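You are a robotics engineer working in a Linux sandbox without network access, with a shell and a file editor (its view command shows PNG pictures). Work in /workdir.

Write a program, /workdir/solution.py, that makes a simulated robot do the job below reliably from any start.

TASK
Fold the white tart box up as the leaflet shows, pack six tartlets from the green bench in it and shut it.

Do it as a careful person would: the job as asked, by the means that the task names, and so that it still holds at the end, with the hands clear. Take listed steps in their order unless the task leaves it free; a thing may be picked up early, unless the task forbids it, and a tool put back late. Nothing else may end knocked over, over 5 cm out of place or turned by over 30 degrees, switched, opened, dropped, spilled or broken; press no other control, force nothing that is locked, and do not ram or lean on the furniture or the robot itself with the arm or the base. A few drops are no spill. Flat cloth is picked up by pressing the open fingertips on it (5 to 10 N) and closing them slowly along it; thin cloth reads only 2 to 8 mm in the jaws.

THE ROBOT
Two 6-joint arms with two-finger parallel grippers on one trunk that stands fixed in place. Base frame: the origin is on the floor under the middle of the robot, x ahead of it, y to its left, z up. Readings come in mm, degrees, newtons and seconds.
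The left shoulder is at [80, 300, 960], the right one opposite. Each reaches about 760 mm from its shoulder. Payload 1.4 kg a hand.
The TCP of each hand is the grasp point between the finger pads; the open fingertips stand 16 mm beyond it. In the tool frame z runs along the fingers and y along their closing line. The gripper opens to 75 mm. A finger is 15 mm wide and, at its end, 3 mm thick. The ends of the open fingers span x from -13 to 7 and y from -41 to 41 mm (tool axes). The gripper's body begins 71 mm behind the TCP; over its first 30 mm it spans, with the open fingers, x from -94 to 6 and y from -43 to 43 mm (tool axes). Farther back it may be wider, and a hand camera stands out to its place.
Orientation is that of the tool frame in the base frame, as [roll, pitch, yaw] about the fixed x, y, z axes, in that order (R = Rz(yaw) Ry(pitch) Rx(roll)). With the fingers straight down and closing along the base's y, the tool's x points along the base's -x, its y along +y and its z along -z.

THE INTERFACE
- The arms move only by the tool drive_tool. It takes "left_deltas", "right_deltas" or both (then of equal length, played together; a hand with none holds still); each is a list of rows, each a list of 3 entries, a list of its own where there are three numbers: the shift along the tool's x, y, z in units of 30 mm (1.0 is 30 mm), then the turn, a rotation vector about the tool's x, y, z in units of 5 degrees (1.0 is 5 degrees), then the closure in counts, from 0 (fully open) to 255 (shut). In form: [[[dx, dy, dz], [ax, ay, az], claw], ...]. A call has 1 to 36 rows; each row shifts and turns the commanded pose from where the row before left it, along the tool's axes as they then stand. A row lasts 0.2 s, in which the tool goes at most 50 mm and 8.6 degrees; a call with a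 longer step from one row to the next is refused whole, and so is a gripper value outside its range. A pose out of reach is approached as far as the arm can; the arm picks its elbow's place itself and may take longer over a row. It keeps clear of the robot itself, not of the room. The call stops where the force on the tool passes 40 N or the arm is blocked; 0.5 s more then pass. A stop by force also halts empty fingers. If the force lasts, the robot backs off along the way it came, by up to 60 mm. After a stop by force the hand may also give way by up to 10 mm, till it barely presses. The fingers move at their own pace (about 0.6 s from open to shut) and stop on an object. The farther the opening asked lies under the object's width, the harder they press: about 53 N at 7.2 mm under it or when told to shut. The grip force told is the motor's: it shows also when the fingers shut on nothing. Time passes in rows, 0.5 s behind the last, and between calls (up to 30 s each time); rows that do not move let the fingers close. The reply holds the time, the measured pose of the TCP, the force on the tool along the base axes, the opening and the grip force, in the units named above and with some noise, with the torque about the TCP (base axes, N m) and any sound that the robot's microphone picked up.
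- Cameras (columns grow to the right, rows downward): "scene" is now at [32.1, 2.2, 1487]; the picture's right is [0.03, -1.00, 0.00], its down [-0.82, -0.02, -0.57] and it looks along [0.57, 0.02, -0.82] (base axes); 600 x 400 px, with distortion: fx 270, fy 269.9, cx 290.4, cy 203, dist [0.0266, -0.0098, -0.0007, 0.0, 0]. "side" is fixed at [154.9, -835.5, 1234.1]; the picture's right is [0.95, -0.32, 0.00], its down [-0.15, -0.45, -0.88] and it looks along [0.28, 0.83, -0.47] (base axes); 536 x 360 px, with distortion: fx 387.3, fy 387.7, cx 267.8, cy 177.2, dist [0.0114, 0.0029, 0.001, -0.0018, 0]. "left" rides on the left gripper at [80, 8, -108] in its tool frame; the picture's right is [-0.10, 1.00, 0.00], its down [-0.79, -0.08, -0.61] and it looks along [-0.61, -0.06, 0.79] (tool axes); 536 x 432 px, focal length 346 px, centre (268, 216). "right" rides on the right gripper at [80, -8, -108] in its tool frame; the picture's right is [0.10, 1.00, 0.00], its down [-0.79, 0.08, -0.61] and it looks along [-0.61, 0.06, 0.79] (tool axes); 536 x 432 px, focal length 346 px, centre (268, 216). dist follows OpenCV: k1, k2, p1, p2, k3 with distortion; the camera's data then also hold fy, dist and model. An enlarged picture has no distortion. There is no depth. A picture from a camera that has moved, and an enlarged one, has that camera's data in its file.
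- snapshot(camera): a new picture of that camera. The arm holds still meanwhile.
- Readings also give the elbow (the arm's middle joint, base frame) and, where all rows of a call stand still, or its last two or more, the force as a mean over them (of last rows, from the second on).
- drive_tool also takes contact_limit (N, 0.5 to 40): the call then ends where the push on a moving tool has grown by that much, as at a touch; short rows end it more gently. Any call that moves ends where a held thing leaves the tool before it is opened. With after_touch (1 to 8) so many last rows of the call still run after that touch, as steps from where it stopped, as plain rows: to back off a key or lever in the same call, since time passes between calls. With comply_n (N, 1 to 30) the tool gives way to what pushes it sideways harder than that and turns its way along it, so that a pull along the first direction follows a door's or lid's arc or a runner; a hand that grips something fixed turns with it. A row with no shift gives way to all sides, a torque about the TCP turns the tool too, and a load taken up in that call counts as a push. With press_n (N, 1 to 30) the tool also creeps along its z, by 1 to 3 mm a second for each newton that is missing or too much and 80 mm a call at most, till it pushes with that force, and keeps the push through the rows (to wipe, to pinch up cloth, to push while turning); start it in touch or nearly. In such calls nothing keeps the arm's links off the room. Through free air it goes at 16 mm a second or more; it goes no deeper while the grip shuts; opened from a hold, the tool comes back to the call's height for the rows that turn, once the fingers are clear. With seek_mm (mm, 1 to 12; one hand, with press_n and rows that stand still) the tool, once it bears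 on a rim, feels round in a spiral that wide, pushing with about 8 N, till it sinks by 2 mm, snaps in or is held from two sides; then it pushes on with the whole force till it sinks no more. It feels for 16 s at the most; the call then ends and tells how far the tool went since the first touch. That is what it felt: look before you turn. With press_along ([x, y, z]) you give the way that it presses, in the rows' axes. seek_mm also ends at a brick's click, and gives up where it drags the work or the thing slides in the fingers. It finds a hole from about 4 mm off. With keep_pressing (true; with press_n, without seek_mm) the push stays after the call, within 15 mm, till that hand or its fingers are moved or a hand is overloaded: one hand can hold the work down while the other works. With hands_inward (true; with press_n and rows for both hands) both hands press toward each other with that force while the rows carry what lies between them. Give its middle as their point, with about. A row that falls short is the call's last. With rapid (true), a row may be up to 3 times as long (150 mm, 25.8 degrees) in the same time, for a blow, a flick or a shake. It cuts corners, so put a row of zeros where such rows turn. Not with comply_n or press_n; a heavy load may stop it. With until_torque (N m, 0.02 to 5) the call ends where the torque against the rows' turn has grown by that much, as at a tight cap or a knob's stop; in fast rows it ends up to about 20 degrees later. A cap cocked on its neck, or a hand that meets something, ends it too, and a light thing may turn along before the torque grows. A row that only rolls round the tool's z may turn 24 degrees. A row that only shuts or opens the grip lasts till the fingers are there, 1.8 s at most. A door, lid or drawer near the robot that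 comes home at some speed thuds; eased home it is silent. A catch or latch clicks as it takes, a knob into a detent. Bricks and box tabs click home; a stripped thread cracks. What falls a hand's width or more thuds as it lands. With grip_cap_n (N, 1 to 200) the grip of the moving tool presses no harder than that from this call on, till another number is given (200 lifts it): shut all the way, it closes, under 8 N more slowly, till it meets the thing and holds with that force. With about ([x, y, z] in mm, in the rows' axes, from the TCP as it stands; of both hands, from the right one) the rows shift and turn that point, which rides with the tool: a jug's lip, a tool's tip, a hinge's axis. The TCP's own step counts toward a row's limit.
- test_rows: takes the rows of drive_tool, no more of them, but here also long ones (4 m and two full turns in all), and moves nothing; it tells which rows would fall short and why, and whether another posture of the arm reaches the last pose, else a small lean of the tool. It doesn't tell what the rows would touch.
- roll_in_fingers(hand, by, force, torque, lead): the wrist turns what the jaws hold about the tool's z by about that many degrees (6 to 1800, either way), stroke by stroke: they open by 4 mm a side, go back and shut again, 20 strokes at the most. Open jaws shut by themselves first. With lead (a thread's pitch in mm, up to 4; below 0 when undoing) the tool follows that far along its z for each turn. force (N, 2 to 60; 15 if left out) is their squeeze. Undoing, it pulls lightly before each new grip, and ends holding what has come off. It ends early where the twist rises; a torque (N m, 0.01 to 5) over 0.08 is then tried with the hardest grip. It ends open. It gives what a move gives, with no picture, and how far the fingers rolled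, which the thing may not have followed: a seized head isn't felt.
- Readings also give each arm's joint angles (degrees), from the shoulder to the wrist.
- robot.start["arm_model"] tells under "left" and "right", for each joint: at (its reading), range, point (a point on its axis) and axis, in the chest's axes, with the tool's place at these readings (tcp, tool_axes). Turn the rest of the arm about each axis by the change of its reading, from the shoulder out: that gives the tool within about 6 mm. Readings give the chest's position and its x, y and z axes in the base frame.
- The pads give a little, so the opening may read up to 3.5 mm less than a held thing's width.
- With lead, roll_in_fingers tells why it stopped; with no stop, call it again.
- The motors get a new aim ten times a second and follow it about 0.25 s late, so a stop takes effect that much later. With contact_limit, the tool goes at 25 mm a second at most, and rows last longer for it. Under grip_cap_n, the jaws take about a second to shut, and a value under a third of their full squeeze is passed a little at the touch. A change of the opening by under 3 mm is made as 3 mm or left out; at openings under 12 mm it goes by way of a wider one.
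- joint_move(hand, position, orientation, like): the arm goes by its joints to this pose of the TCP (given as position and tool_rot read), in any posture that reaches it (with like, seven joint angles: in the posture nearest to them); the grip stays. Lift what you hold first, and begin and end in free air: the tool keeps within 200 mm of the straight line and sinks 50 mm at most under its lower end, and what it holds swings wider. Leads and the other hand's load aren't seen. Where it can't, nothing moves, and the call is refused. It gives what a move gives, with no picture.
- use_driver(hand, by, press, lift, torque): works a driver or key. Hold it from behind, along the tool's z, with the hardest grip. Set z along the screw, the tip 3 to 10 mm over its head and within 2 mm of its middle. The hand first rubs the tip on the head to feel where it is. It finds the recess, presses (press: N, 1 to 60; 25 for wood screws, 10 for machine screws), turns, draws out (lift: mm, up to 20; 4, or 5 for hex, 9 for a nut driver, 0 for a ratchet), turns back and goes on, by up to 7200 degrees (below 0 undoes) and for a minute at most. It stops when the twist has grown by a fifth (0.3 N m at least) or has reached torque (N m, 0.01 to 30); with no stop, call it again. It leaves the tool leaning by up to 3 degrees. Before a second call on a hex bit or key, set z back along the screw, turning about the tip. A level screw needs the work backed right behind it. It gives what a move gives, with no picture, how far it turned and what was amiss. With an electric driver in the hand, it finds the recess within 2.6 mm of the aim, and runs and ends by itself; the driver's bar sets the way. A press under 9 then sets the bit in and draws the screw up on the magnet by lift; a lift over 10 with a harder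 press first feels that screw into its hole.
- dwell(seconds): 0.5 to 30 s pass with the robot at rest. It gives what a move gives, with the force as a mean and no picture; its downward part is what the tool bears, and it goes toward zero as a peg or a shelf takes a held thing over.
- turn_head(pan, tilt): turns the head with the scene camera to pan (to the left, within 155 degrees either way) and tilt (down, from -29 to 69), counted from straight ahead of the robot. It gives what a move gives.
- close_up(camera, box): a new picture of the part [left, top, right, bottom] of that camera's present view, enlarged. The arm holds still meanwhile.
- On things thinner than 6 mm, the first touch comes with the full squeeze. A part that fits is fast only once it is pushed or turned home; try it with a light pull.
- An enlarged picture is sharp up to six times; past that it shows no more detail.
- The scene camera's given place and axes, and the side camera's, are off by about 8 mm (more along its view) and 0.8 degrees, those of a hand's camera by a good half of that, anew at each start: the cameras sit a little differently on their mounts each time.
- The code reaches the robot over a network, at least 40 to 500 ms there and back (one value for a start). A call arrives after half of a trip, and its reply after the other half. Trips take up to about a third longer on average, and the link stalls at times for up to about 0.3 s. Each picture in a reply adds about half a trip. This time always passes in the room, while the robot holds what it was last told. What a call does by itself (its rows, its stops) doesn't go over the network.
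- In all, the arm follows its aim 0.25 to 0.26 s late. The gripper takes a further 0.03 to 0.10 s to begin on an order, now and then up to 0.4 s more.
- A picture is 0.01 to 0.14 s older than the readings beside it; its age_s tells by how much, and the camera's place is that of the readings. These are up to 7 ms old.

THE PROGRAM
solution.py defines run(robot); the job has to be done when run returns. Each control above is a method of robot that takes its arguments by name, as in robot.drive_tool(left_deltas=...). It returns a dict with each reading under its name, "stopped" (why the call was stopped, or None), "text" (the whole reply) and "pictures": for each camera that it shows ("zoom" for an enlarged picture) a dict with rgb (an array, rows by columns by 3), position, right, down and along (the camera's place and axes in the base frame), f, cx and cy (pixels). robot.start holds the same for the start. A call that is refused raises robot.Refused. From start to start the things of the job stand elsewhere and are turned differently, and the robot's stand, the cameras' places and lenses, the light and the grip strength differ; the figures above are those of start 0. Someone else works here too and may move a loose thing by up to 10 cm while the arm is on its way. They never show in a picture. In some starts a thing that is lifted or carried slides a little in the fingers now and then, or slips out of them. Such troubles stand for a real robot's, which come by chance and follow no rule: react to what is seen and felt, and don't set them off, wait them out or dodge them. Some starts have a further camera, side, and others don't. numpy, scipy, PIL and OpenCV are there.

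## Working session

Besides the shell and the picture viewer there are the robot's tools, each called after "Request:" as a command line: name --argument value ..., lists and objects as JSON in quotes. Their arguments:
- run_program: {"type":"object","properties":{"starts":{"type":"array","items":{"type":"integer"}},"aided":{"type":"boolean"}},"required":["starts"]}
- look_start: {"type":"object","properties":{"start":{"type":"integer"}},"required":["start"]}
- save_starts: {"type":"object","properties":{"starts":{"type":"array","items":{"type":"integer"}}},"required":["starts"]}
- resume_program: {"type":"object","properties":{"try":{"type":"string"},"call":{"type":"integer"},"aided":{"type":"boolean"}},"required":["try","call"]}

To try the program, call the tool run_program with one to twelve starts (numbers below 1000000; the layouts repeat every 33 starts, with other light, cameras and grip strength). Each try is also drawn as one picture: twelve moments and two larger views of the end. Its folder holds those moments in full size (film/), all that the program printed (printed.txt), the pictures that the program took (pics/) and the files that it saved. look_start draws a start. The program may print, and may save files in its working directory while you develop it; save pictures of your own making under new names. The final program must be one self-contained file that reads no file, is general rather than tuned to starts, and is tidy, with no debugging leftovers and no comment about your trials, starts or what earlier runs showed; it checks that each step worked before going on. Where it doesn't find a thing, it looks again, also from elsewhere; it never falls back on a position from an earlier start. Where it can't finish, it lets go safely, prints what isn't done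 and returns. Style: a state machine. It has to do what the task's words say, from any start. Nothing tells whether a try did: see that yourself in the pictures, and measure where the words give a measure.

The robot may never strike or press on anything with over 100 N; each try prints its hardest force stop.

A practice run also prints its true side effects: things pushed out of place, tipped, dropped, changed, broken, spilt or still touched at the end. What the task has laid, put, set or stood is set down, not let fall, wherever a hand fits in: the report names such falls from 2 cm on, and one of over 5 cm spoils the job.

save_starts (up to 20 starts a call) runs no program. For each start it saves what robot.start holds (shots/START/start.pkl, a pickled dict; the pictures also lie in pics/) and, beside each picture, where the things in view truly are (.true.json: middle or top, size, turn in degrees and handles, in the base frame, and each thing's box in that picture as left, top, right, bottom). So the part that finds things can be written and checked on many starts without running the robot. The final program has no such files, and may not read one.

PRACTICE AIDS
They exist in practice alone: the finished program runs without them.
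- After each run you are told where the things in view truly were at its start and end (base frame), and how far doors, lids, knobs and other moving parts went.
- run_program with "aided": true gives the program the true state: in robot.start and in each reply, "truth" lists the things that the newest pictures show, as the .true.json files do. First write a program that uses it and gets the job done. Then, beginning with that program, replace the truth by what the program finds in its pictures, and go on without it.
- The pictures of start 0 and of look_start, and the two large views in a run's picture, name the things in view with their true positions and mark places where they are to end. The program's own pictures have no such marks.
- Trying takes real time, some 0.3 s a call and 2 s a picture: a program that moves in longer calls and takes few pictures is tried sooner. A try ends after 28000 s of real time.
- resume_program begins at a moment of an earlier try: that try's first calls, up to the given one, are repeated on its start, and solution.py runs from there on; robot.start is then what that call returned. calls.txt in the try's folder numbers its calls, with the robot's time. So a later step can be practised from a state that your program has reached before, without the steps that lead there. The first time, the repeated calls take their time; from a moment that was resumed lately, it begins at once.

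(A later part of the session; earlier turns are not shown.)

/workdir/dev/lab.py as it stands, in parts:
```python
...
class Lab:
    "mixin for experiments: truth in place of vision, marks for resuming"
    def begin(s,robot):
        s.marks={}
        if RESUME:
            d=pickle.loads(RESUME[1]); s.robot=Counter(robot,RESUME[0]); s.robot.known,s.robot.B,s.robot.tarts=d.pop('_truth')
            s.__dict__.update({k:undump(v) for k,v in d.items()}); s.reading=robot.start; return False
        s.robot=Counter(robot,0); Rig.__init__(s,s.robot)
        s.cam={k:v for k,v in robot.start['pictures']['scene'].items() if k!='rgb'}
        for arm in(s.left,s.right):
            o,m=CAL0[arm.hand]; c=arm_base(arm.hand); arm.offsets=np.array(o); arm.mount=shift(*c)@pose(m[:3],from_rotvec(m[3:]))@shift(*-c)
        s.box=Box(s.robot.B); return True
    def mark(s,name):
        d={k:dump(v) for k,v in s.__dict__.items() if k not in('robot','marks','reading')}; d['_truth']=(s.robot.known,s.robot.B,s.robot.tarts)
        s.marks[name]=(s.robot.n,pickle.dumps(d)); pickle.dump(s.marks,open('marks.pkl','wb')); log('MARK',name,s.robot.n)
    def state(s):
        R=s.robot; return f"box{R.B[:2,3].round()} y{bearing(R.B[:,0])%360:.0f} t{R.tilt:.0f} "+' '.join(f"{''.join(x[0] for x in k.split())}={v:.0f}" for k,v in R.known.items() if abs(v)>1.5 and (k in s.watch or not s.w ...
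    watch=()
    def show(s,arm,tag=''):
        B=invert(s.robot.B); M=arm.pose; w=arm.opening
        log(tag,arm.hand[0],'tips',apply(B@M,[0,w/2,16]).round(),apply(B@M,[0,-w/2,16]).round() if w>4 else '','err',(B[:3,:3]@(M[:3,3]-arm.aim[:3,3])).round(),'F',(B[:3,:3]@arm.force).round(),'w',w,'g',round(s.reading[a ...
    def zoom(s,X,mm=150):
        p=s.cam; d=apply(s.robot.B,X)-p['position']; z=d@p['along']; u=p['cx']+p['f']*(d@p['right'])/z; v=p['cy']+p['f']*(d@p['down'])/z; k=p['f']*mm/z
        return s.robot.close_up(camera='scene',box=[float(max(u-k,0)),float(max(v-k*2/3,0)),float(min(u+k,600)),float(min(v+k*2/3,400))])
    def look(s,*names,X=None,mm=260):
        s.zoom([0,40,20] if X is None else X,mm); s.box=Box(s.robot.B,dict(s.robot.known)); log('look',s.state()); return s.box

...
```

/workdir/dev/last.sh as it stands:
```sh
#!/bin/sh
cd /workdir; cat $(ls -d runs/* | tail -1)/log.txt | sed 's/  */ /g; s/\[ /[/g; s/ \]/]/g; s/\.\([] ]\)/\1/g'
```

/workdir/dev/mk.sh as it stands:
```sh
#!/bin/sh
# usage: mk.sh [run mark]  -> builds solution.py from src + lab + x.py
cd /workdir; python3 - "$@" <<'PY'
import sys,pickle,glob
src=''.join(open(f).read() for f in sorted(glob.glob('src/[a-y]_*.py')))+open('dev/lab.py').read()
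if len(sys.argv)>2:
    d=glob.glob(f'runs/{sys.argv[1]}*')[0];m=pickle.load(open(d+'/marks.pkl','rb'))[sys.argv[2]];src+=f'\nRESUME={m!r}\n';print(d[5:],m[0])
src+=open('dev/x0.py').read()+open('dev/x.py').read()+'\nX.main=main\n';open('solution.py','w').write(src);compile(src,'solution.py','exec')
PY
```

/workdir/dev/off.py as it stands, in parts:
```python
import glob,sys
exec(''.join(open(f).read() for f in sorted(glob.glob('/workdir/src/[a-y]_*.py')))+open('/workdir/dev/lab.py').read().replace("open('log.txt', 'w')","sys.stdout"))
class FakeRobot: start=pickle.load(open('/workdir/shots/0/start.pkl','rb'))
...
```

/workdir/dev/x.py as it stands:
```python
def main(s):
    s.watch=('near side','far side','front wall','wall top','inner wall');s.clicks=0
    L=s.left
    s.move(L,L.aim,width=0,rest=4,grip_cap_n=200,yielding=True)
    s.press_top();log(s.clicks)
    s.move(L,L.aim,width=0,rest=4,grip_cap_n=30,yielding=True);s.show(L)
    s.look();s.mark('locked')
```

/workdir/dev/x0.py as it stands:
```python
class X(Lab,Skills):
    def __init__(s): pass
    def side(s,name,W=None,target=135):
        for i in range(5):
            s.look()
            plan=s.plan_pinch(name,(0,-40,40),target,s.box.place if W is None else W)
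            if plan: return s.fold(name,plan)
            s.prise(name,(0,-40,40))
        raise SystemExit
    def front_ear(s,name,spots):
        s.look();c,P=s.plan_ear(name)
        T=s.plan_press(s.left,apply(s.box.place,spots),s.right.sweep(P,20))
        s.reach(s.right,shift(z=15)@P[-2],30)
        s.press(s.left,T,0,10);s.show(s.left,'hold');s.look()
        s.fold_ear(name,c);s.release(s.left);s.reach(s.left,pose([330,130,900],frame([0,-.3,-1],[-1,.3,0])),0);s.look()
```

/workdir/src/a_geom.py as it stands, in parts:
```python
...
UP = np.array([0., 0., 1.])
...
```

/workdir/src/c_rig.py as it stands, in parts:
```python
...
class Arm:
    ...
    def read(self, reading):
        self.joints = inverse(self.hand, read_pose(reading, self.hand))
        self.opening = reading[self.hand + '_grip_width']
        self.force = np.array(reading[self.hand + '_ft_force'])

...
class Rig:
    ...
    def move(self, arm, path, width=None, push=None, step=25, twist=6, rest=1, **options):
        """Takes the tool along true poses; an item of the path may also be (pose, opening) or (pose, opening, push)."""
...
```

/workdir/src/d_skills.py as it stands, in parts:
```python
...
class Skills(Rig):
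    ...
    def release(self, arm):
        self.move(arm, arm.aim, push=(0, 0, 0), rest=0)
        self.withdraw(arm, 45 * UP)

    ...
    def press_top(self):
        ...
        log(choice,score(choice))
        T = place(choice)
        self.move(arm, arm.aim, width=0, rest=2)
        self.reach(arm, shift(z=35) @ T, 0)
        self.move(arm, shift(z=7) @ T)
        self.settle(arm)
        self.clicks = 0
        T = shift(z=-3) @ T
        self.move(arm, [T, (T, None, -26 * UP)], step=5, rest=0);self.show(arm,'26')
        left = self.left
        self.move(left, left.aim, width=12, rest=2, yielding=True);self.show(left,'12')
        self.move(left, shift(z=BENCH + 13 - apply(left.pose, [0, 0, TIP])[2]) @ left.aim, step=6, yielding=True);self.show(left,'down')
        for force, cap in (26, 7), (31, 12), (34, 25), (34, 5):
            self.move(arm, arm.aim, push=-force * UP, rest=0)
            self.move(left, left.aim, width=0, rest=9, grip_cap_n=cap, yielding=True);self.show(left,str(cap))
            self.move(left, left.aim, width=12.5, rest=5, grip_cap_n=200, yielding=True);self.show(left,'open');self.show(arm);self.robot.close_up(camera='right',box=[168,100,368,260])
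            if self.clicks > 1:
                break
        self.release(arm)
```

Request:
resume_program --try "061_start0" --call 172 --aided true

```text
start 0: the program ran to its end; ended at 377 s after 19 calls; force stops 0; side effects: tart box front is still touched; tart box roll is still touched; tart box inner is still touched; picture: runs/066_start0/film.png
truly, at the start (base frame, mm): white tart box middle [441.0, -94.0, 751.0], turned 165.0 degrees; tartlet middle [388.0, 171.0, 760.0], turned -89.0 degrees; white tart box inside top [441.0, -96.0, 753.0], turned 165.0 degrees; tartlet middle [389.0, 295.0, 760.0], turned -41.0 degrees; tartlet middle [580.0, 150.0, 760.0], turned 87.0 degrees; tartlet middle [463.0, 152.0, 760.0], turned -25.0 degrees; tartlet middle [619.0, 256.0, 760.0], turned 123.0 degrees; tartlet middle [482.0, 294.0, 760.0], turned 22.0 degrees; white tart box right side middle [317.0, -60.0, 751.0], turned to 0.0 degrees (shut 90.0, open 0.0); white tart box right back ear middle [290.0, -160.0, 751.0], turned to 0.0 degrees (shut 90.0, open 0.0); white tart box right front ear middle [345.0, 41.0, 751.0], turned to -0.0 degrees (shut 90.0, open 0.0); white tart box back wall middle [414.0, -194.0, 751.0], turned to -0.0 degrees (shut 90.0, open 0.0); white tart box right lid wing middle [273.0, -261.0, 751.0], turned to 0.0 degrees (shut 90.0, open 0.0); white tart box front wall middle [468.0, 6.0, 751.0], turned to -0.0 degrees (shut 90.0, open 0.0); white tart box wall top middle [476.0, 33.0, 751.0], turned to -0.0 degrees (shut 90.0, open 0.0); white tart box inner wall middle [483.0, 59.0, 751.0], turned to -0.0 degrees (shut 90.0, open 0.0)
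truly, at the end (base frame, mm): white tart box middle [365.0, -211.0, 752.0], turned 178.0 degrees; white tart box inside top [365.0, -213.0, 753.0], turned 178.0 degrees; tartlet middle [389.0, 295.0, 760.0], turned -41.0 degrees; tartlet middle [580.0, 150.0, 760.0], turned 87.0 degrees; tartlet middle [463.0, 152.0, 760.0], turned -25.0 degrees; tartlet middle [619.0, 256.0, 760.0], turned 123.0 degrees; tartlet middle [482.0, 294.0, 760.0], turned 22.0 degrees; white tart box right front ear middle [292.0, -133.0, 777.0], turned to 89.7 degrees (shut 90.0, open 0.0); white tart box left front ear middle [443.0, -138.0, 777.0], turned to 89.7 degrees (shut 90.0, open 0.0); white tart box inner wall middle [367.0, -139.0, 779.0], turned to 110.3 degrees (shut 90.0, open 0.0); white tart box front wall middle [367.0, -132.0, 776.0], turned to 90.1 degrees (shut 90.0, open 0.0); white tart box wall top middle [367.0, -136.0, 802.0], turned to 69.8 degrees (shut 90.0, open 0.0); white tart box left side middle [470.0, -214.0, 776.0], turned to 88.3 degrees (shut 90.0, open 0.0); white tart box right side middle [260.0, -208.0, 776.0], turned to 88.3 degrees (shut 90.0, open 0.0); white tart box left back ear middle [471.0, -317.0, 776.0], turned to -9.4 degrees (shut 90.0, open 0.0); white tart box back wall middle [362.0, -315.0, 752.0], turned to -0.0 degrees (shut 90.0, open 0.0)
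truly, parts that move: white tart box right side turns from 90 (shut) to 0 (open) degrees: 0 at the start, 0 to 88.4 on the way, 88.3 at the end; white tart box right back ear turns from 90 (shut) to 0 (open) degrees: 0 at the start, -0.9 to 0 on the way, -0.9 at the end; white tart box right front ear turns from 90 (shut) to 0 (open) degrees: -0 at the start, -0 to 90 on the way, 89.7 at the end; white tart box back wall turns from 90 (shut) to 0 (open) degrees: -0 at the start, -1 to -0 on the way, -0 at the end; white tart box right lid wing turns from 90 (shut) to 0 (open) degrees: 0 at the start, 0 to 0 on the way, 0 at the end; white tart box front wall turns from 90 (shut) to 0 (open) degrees: -0 at the start, -0 to 90.7 on the way, 90.1 at the end; white tart box wall top turns from 90 (shut) to 0 (open) degrees: -0 at the start, -0 to 71.7 on the way, 69.8 at the end; white tart box inner wall turns from 90 (shut) to 0 (open) degrees: -0 at the start, -0 to 123.7 on the way, 110.3 at the end
```

```bash
cd /workdir; dev/last.sh
```

```text
(-85, 0, 8) 3.8
26 r tips [-82 -75 45] err [3 2 -9] F [2 -1 28] w 0.0 g 41 box[366 -213] y179 t1 ns=88 fw=91 wt=57 iw=122 fs=88
12 l tips [36 -78 32] [36 -65 32] err [-7 4 0] F [1 -0 -0] w 12.6 g 2 box[366 -212] y179 t0 ns=88 fw=90 wt=71 iw=100 fs=88
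down l tips [36 -78 27] [36 -65 28] err [-7 3 15] F [0 1 7] w 12.6 g 3 box[366 -212] y179 t0 ns=88 fw=90 wt=71 iw=100 fs=88
7 l tips [36 -78 27] [36 -65 27] err [-7 3 14] F [-0 2 9] w 12.6 g 4 box[366 -212] y179 t0 ns=88 fw=90 wt=71 iw=100 fs=88
open l tips [37 -78 13] [37 -64 13] err [-6 2 0] F [-0 0 5] w 14.4 g 10 box[365 -211] y178 t0 ns=88 fw=90 wt=72 iw=100 fs=88
 r tips [-83 -73 45] err [3 3 -9] F [3 -1 27] w 0.0 g 41 box[365 -211] y178 t0 ns=88 fw=90 wt=72 iw=100 fs=88
12 l tips [37 -78 13] [37 -64 13] err [-6 2 0] F [0 0 5] w 14.4 g 9 box[365 -211] y178 t0 ns=88 fw=90 wt=72 iw=100 fs=88
open l tips [37 -78 13] [37 -64 13] err [-6 2 0] F [-1 0 6] w 14.4 g 9 box[365 -211] y178 t0 ns=88 fw=90 wt=72 iw=101 fs=88
 r tips [-82 -73 42] err [4 3 -12] F [1 -2 32] w 0.0 g 40 box[365 -211] y178 t0 ns=88 fw=90 wt=72 iw=101 fs=88
FAILED Setback('stopped in row 7 (right hand): the arm was blocked; the commanded pose is now the measured one') ['main:943', 'press_top:851', 'move:439', 'send:414']
```

```bash
cd /workdir; python3 - <<'E'
s=open('/workdir/src/d_skills.py').read()
i=s.index("        for force, cap in (26, 7)")
s=s[:i]+'''        self.mark('onfloor')
        for cap in 25, 35, 200:
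            self.move(left, left.aim, width=0, rest=7, grip_cap_n=cap, yielding=True);self.show(left,str(cap))
            self.move(left, left.aim, width=13, rest=5, grip_cap_n=200, yielding=True);self.show(left,'open')
            if self.clicks > 1:
                break
        self.release(arm)
'''
s=s.replace("(T, None, -26 * UP)]","(T, None, -28 * UP)]")
open('/workdir/src/d_skills.py','w').write(s)
s=open('/workdir/dev/lab.py').read()
s=s.replace("={v:.0f}\"","={v:.{s.dec}f}\"").replace("    watch=()","    watch=();dec=0")
open('/workdir/dev/lab.py','w').write(s)
E
sed -i "s/s.clicks=0/s.clicks=0;s.dec=1/" dev/x.py; dev/mk.sh 061 squeezed
```

```text
061_start0 172
```

Request:
resume_program --try "061_start0" --call 172 --aided true

```text
start 0: the program ran to its end; ended at 378 s after 17 calls; force stops 0; side effects: tart box front is still touched; tart box inner is still touched; picture: runs/067_start0/film.png
truly, at the start (base frame, mm): white tart box middle [441.0, -94.0, 751.0], turned 165.0 degrees; tartlet middle [388.0, 171.0, 760.0], turned -89.0 degrees; white tart box inside top [441.0, -96.0, 753.0], turned 165.0 degrees; tartlet middle [389.0, 295.0, 760.0], turned -41.0 degrees; tartlet middle [580.0, 150.0, 760.0], turned 87.0 degrees; tartlet middle [463.0, 152.0, 760.0], turned -25.0 degrees; tartlet middle [619.0, 256.0, 760.0], turned 123.0 degrees; tartlet middle [482.0, 294.0, 760.0], turned 22.0 degrees; white tart box right side middle [317.0, -60.0, 751.0], turned to 0.0 degrees (shut 90.0, open 0.0); white tart box right back ear middle [290.0, -160.0, 751.0], turned to 0.0 degrees (shut 90.0, open 0.0); white tart box right front ear middle [345.0, 41.0, 751.0], turned to -0.0 degrees (shut 90.0, open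 0.0); white tart box back wall middle [414.0, -194.0, 751.0], turned to -0.0 degrees (shut 90.0, open 0.0); white tart box right lid wing middle [273.0, -261.0, 751.0], turned to 0.0 degrees (shut 90.0, open 0.0); white tart box front wall middle [468.0, 6.0, 751.0], turned to -0.0 degrees (shut 90.0, open 0.0); white tart box wall top middle [476.0, 33.0, 751.0], turned to -0.0 degrees (shut 90.0, open 0.0); white tart box inner wall middle [483.0, 59.0, 751.0], turned to -0.0 degrees (shut 90.0, open 0.0)
truly, at the end (base frame, mm): white tart box middle [365.0, -211.0, 752.0], turned 179.0 degrees; white tart box inside top [365.0, -213.0, 753.0], turned 179.0 degrees; tartlet middle [389.0, 295.0, 760.0], turned -41.0 degrees; tartlet middle [580.0, 150.0, 760.0], turned 87.0 degrees; tartlet middle [619.0, 256.0, 760.0], turned 123.0 degrees; tartlet middle [482.0, 294.0, 760.0], turned 22.0 degrees; white tart box right front ear middle [292.0, -133.0, 777.0], turned to 89.6 degrees (shut 90.0, open 0.0); white tart box inner wall middle [367.0, -138.0, 777.0], turned to 99.1 degrees (shut 90.0, open 0.0); white tart box front wall middle [367.0, -132.0, 776.0], turned to 89.6 degrees (shut 90.0, open 0.0); white tart box wall top middle [367.0, -135.0, 801.0], turned to 81.4 degrees (shut 90.0, open 0.0); white tart box right side middle [261.0, -209.0, 776.0], turned to 88.9 degrees (shut 90.0, open 0.0); white tart box left side middle [470.0, -213.0, 776.0], turned to 88.9 degrees (shut 90.0, open 0.0); white tart box back wall middle [363.0, -315.0, 752.0], turned to -0.1 degrees (shut 90.0, open 0.0); white tart box right back ear middle [258.0, -312.0, 776.0], turned to -0.9 degrees (shut 90.0, open 0.0); white tart box left back ear middle [472.0,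 -316.0, 776.0], turned to -9.4 degrees (shut 90.0, open 0.0); white tart box lid middle [361.0, -413.0, 751.0], turned to 0.1 degrees (shut 90.0, open 0.0)
truly, parts that move: white tart box right side turns from 90 (shut) to 0 (open) degrees: 0 at the start, 0 to 88.9 on the way, 88.9 at the end; white tart box right back ear turns from 90 (shut) to 0 (open) degrees: 0 at the start, -0.9 to 0 on the way, -0.9 at the end; white tart box right front ear turns from 90 (shut) to 0 (open) degrees: -0 at the start, -0 to 90 on the way, 89.6 at the end; white tart box back wall turns from 90 (shut) to 0 (open) degrees: -0 at the start, -1 to -0 on the way, -0.1 at the end; white tart box right lid wing turns from 90 (shut) to 0 (open) degrees: 0 at the start, 0 to 0 on the way, 0 at the end; white tart box front wall turns from 90 (shut) to 0 (open) degrees: -0 at the start, -0 to 90.7 on the way, 89.6 at the end; white tart box wall top turns from 90 (shut) to 0 (open) degrees: -0 at the start, -0 to 81.6 on the way, 81.4 at the end; white tart box inner wall turns from 90 (shut) to 0 (open) degrees: -0 at the start, -0 to 123.7 on the way, 99.1 at the end
```

```bash
cd /workdir; dev/last.sh
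```

```text
(-85, 0, 8) 3.8
26 r tips [-82 -74 45] err [4 2 -10] F [-1 -1 29] w 0.0 g 41 box[366 -213] y179 t1 ns=87.9 fw=90.6 wt=57.5 iw=121.7 fs=87.9
12 l tips [35 -78 32] [35 -65 32] err [-7 4 0] F [-0 0 -0] w 12.6 g 2 box[365 -212] y179 t0 ns=88.4 fw=90.2 wt=71.2 iw=100.4 fs=88.4
down l tips [35 -78 27] [35 -65 27] err [-7 3 15] F [0 1 8] w 12.6 g 3 box[365 -212] y179 t0 ns=88.4 fw=90.2 wt=71.3 iw=100.3 fs=88.4
MARK onfloor 181
25 l tips [35 -78 27] [35 -66 27] err [-7 3 14] F [-0 2 10] w 11.8 g 21 box[365 -212] y179 t0 ns=88.4 fw=90.4 wt=70.8 iw=101.1 fs=88.4
open l tips [35 -78 27] [35 -66 27] err [-7 3 14] F [-1 3 11] w 11.8 g 21 box[365 -212] y179 t0 ns=88.4 fw=90.5 wt=70.5 iw=101.6 fs=88.4
35 l tips [35 -78 27] [35 -66 27] err [-7 3 14] F [-2 2 12] w 11.5 g 31 box[365 -212] y179 t0 ns=88.4 fw=90.5 wt=69.9 iw=103.1 fs=88.4
 !! heard: click, click
open l tips [37 -81 13] [37 -68 13] err [-5 1 0] F [-1 1 3] w 12.9 g 0 box[365 -212] y179 t0 ns=88.9 fw=90.3 wt=81.6 iw=97.5 fs=88.9
2
 l tips [37 -78 12] [37 -69 12] err [-5 0 -1] F [2 -3 6] w 8.9 g 34 box[365 -211] y179 t0 ns=88.9 fw=89.6 wt=81.4 iw=99.1 fs=88.9
look box[365 -211] y179 t0 ns=88.9 fw=89.6 wt=81.4 iw=99.1 fs=88.9
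MARK locked 189
```

```bash
cd /workdir; ls; ls src dev; wc -l src/* dev/*.py
```

```text
__pycache__
dev
m.png
m2.png
pics
runs
shots
solution.py
src
start0
dev:
ba.py
boxm.py
cal.py
cal2.py
e1.py
e2.py
e3.py
e4.py
e5.py
e6.py
exp_base.py
fitflat.py
fits.pkl
kin.py
lab.py
last.sh
lib.py
mk.sh
mkr.py
mont.py
off.py
rect.npy
rect.py
t.py
x.py
x0.py

src:
a_geom.py
b_box.py
c_rig.py
d_skills.py
  153 src/a_geom.py
   92 src/b_box.py
  252 src/c_rig.py
  358 src/d_skills.py
   18 dev/ba.py
   69 dev/boxm.py
   48 dev/cal.py
   38 dev/cal2.py
   24 dev/e1.py
   28 dev/e2.py
   24 dev/e3.py
   20 dev/e4.py
   97 dev/e5.py
  134 dev/e6.py
  143 dev/exp_base.py
   70 dev/fitflat.py
   17 dev/kin.py
   66 dev/lab.py
  129 dev/lib.py
    6 dev/mkr.py
   14 dev/mont.py
    5 dev/off.py
   35 dev/rect.py
   13 dev/t.py
    7 dev/x.py
   15 dev/x0.py
 1875 total
```

```bash
cd /workdir; cat src/a_geom.py src/b_box.py
```

```text
import cv2
import numpy as np
from scipy.optimize import least_squares
from scipy.spatial.transform import Rotation

# ------------------------------------------------------------------ poses (mm, degrees)

UP = np.array([0., 0., 1.])


def unit(v):
    v = np.asarray(v, float)
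    return v / np.sqrt(v @ v)


def cross(a, b):
    return np.array([a[1] * b[2] - a[2] * b[1], a[2] * b[0] - a[0] * b[2], a[0] * b[1] - a[1] * b[0]])


def cos(deg):
    return np.cos(np.radians(deg))


def sin(deg):
    return np.sin(np.radians(deg))


def bearing(v):
    return np.degrees(np.arctan2(v[1], v[0]))


def heading(deg):
    return np.array([cos(deg), sin(deg), 0.])


def wrap(deg):
    return (deg + 180) % 360 - 180


def from_rotvec(v):
    return cv2.Rodrigues(np.radians(np.array(v, float)))[0]


def rotvec(R):
    return np.degrees(Rotation.from_matrix(R).as_rotvec())


def turn(axis, deg):
    return from_rotvec(unit(axis) * deg)


def frame(z, x):
    z = unit(z)
    x = unit(np.asarray(x, float) - z * (z @ np.asarray(x, float)))
    return np.array([x, cross(z, x), z]).T


def pose(point, R):
    T = np.eye(4)
    T[:3, :3] = R
    T[:3, 3] = point
    return T


def shift(x=0., y=0., z=0.):
    return pose([x, y, z], np.eye(3))


def spin(axis, deg):
    return pose([0, 0, 0], turn(axis, deg))


def invert(T):
    return pose(-T[:3, :3].T @ T[:3, 3], T[:3, :3].T)


def apply(T, points):
    return np.asarray(points, float) @ T[:3, :3].T + T[:3, 3]


def apart(A, B):
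    """Distance and angle between two poses."""
    return np.linalg.norm(B[:3, 3] - A[:3, 3]), np.degrees(np.arccos(np.clip((np.sum(A[:3, :3] * B[:3, :3]) - 1) / 2, -1, 1)))


def blend(A, B, t):
    return pose(A[:3, 3] + t * (B[:3, 3] - A[:3, 3]), A[:3, :3] @ from_rotvec(t * rotvec(A[:3, :3].T @ B[:3, :3])))


# ------------------------------------------------------------------ the arms as their motors read them

SIGN = {'left': 1, 'right': -1}
LOWER = np.array([-148., -88, 25, -88, 2, -118])
UPPER = np.array([173., 118, 175, 88, 178, 118])
WRIST = np.array([-44., 0., -166.3])
UPPER_ARM, FOREARM, FOREARM_KINK, WRIST_LINK = 264., 252.2, 13.75, 74.
TIP = 16.


def arm_base(hand):
    return np.array([60., 300. * SIGN[hand], 960.])


def wrist_axes(sign, out, pitch, yaw):
    along = sin(pitch) * out + cos(pitch) * UP
    normal = sin(pitch) * UP - cos(pitch) * out
    return along, normal, turn(sign * normal, yaw - 90) @ frame(along, -normal)


def linkage(hand, q):
    """The tool's pose, and a point on each joint's axis with that axis."""
    sign = SIGN[hand]
    out = heading(-sign * q[0])
    side = cross(UP, out)
    along, normal, R = wrist_axes(sign, out, q[1] + q[2] + q[3], q[4])
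    R = R @ turn(UP, -sign * q[5])
    base = arm_base(hand)
    shoulder = base + 20 * out
    elbow = shoulder + UPPER_ARM * (sin(q[1]) * out + cos(q[1]) * UP)
    slope = q[1] + q[2] - FOREARM_KINK
    wrist = elbow + FOREARM * (sin(slope) * out + cos(slope) * UP)
    centre = wrist + WRIST_LINK * along
    return (pose(centre - R @ WRIST, R), np.array([base, shoulder, elbow, wrist, centre, centre]),
            np.array([-sign * UP, side, side, side, sign * normal, -sign * R[:, 2]]))


def forward(hand, q):
    return linkage(hand, q)[0]


def inverse(hand, T):
    """Joint angles for a pose; out of reach, the elbow's angle comes out negative."""
    sign, R = SIGN[hand], T[:3, :3]
    centre = apply(T, WRIST) - arm_base(hand)
    azimuth = bearing(centre)
    out = heading(azimuth)
    pitch = bearing([R[2, 2], R[:, 2] @ out]) % 360
    yaw = 90 + sign * np.degrees(np.arcsin(np.clip(R[:, 2] @ cross(UP, out), -1, 1)))
    along, _, unrolled = wrist_axes(sign, out, pitch, yaw)
    roll = -sign * bearing(unrolled.T @ R[:, 0])
    span = centre - 20 * out - WRIST_LINK * along
    length, slope = np.linalg.norm(span), bearing([span[2], span @ out])
    if length > UPPER_ARM + FOREARM:
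        return np.array([-sign * azimuth, slope, UPPER_ARM + FOREARM - length, 0, yaw, roll])
    bend = np.degrees(np.arccos(max((length ** 2 - UPPER_ARM ** 2 - FOREARM ** 2) / (2 * UPPER_ARM * FOREARM), -1)))
    lift = slope - bearing([UPPER_ARM + FOREARM * cos(bend), FOREARM * sin(bend)])
    return np.array([-sign * azimuth, lift, bend + FOREARM_KINK, pitch - lift - bend - FOREARM_KINK, yaw, roll])


def read_pose(reading, hand):
    return pose(reading[hand + '_position'], Rotation.from_euler('xyz', reading[hand + '_tool_rot'], degrees=True).as_matrix())


# ------------------------------------------------------------------ the box

BENCH = 750.
CARD = 2.75


def mirrored(half):
    return half + [(-x, y) for x, y in half[::-1]]


def one_side(tag, s):
    def flip(points):
        return [(s * x, y) for x, y in points]
    return {
        tag + ' side': ('floor', (s * 103.5, 0), (s, 0), flip([(103.5, -76.2), (152.1, -76.2), (152.1, 76), (103.5, 76)])),
        tag + ' front ear': (tag + ' side', (s * 103.5, -76.2), (0, -1),
                             flip([(106.5, -76.2), (106.5, -134.7), (140.3, -134.7), (150.2, -114.6), (150.2, -76.2)])),
        tag + ' back ear': (tag + ' side', (s * 103.5, 76), (0, 1),
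                            flip([(106.5, 76), (150.2, 76), (150.2, 111.8), (140.2, 131.9), (106.5, 131.9)])),
        tag + ' wing': ('lid', (s * 100, 200), (s, 0),
                        flip([(100, 134), (104.2, 135), (111.6, 137.5), (122.7, 149), (131.7, 162.8), (139.7, 178.7),
                              (139.7, 252.3), (100, 268)])),
    }


# The flat blank: x toward the robot, y toward the lid, the origin under the middle of the floor.
# name: (the panel it hangs on, a point of the crease, the way from the crease into the panel, outline)
PANELS = {
    'floor': (None, (0, 0), (1, 0), mirrored([(103.5, -79), (103.5, 79)])),
    'front wall': ('floor', (0, -79), (0, -1), mirrored([(105, -128.6), (105, -79)])),
    'wall top': ('front wall', (0, -128.6), (0, -1), mirrored([(101, -134.6), (101, -128.6)])),
    'inner wall': ('wall top', (0, -134.6), (0, -1),
                   mirrored([(39.5, -180.7), (41.5, -183.7), (72, -183.7), (73.5, -180.7), (97.9, -180.7), (101, -134.6)])),
    'back wall': ('floor', (0, 79), (0, 1), mirrored([(103.5, 79), (103.5, 128.6)])),
    'lid': ('back wall', (0, 128.6), (0, 1), mirrored([(100, 128.6), (100, 275.9)])),
    'flap': ('lid', (0, 275.9), (0, 1), mirrored([(93.8, 275.9), (82.6, 315)])),
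    **one_side('near', 1), **one_side('far', -1),
}

# A crease's frame on the flat blank: x points into the panel, y along the crease, z off the inner face.
CREASES = {name: pose([*point, CARD / 2], frame(UP, [*way, 0])) for name, (_, point, way, _) in PANELS.items()}
OUTLINES = {name: np.array([(x, y, CARD / 2) for x, y in panel[3]]) for name, panel in PANELS.items()}
WIDTHS = {name: apply(invert(CREASES[name]), OUTLINES[name])[:, 0].max() for name in PANELS}


def hanging_on(name):
    """A panel and all that moves with it."""
    return [name] + [other for child, panel in PANELS.items() if panel[0] == name for other in hanging_on(child)]


def scatter(name, spacing=14):
    """Points all over a panel of the flat blank."""
    outline = OUTLINES[name]
    rim = [np.linspace(a, b, int(np.linalg.norm(b - a) / spacing) + 1, endpoint=False)
           for a, b in zip(outline, np.roll(outline, -1, 0))]
    (x0, y0, _), (x1, y1, _) = outline.min(0), outline.max(0)
    inside = [(x, y, CARD / 2) for x in np.arange(x0, x1, spacing) for y in np.arange(y0, y1, spacing)
              if cv2.pointPolygonTest(outline[:, :2].astype(np.float32), (x, y), True) > spacing / 2]
    return np.vstack(rim + inside)


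SCATTER = {name: scatter(name) for name in PANELS}


class Box:
    """Where the blank lies and how far each of its creases is folded."""

    def __init__(self, place, angles=None):
        self.place = place
        self.angles = {**dict.fromkeys(PANELS, 0.), **(angles or {})}

    def bent(self, angles):
        return Box(self.place, {**self.angles, **angles})

    def crease(self, name):
        return self.panel(PANELS[name][0]) @ CREASES[name]

    def panel(self, name):
        """The motion that takes a panel from the flat blank to where it is."""
        if name == 'floor':
            return self.place
        return self.crease(name) @ spin([0, -1, 0], self.angles[name]) @ invert(CREASES[name])

    def points(self, spared=()):
        return np.vstack([apply(self.panel(name), SCATTER[name]) for name in PANELS if name not in spared])


def sprung(angle):
    """Where a crease comes to rest that was folded this far."""
    return max(0.6 * (angle - 14), 0)
```

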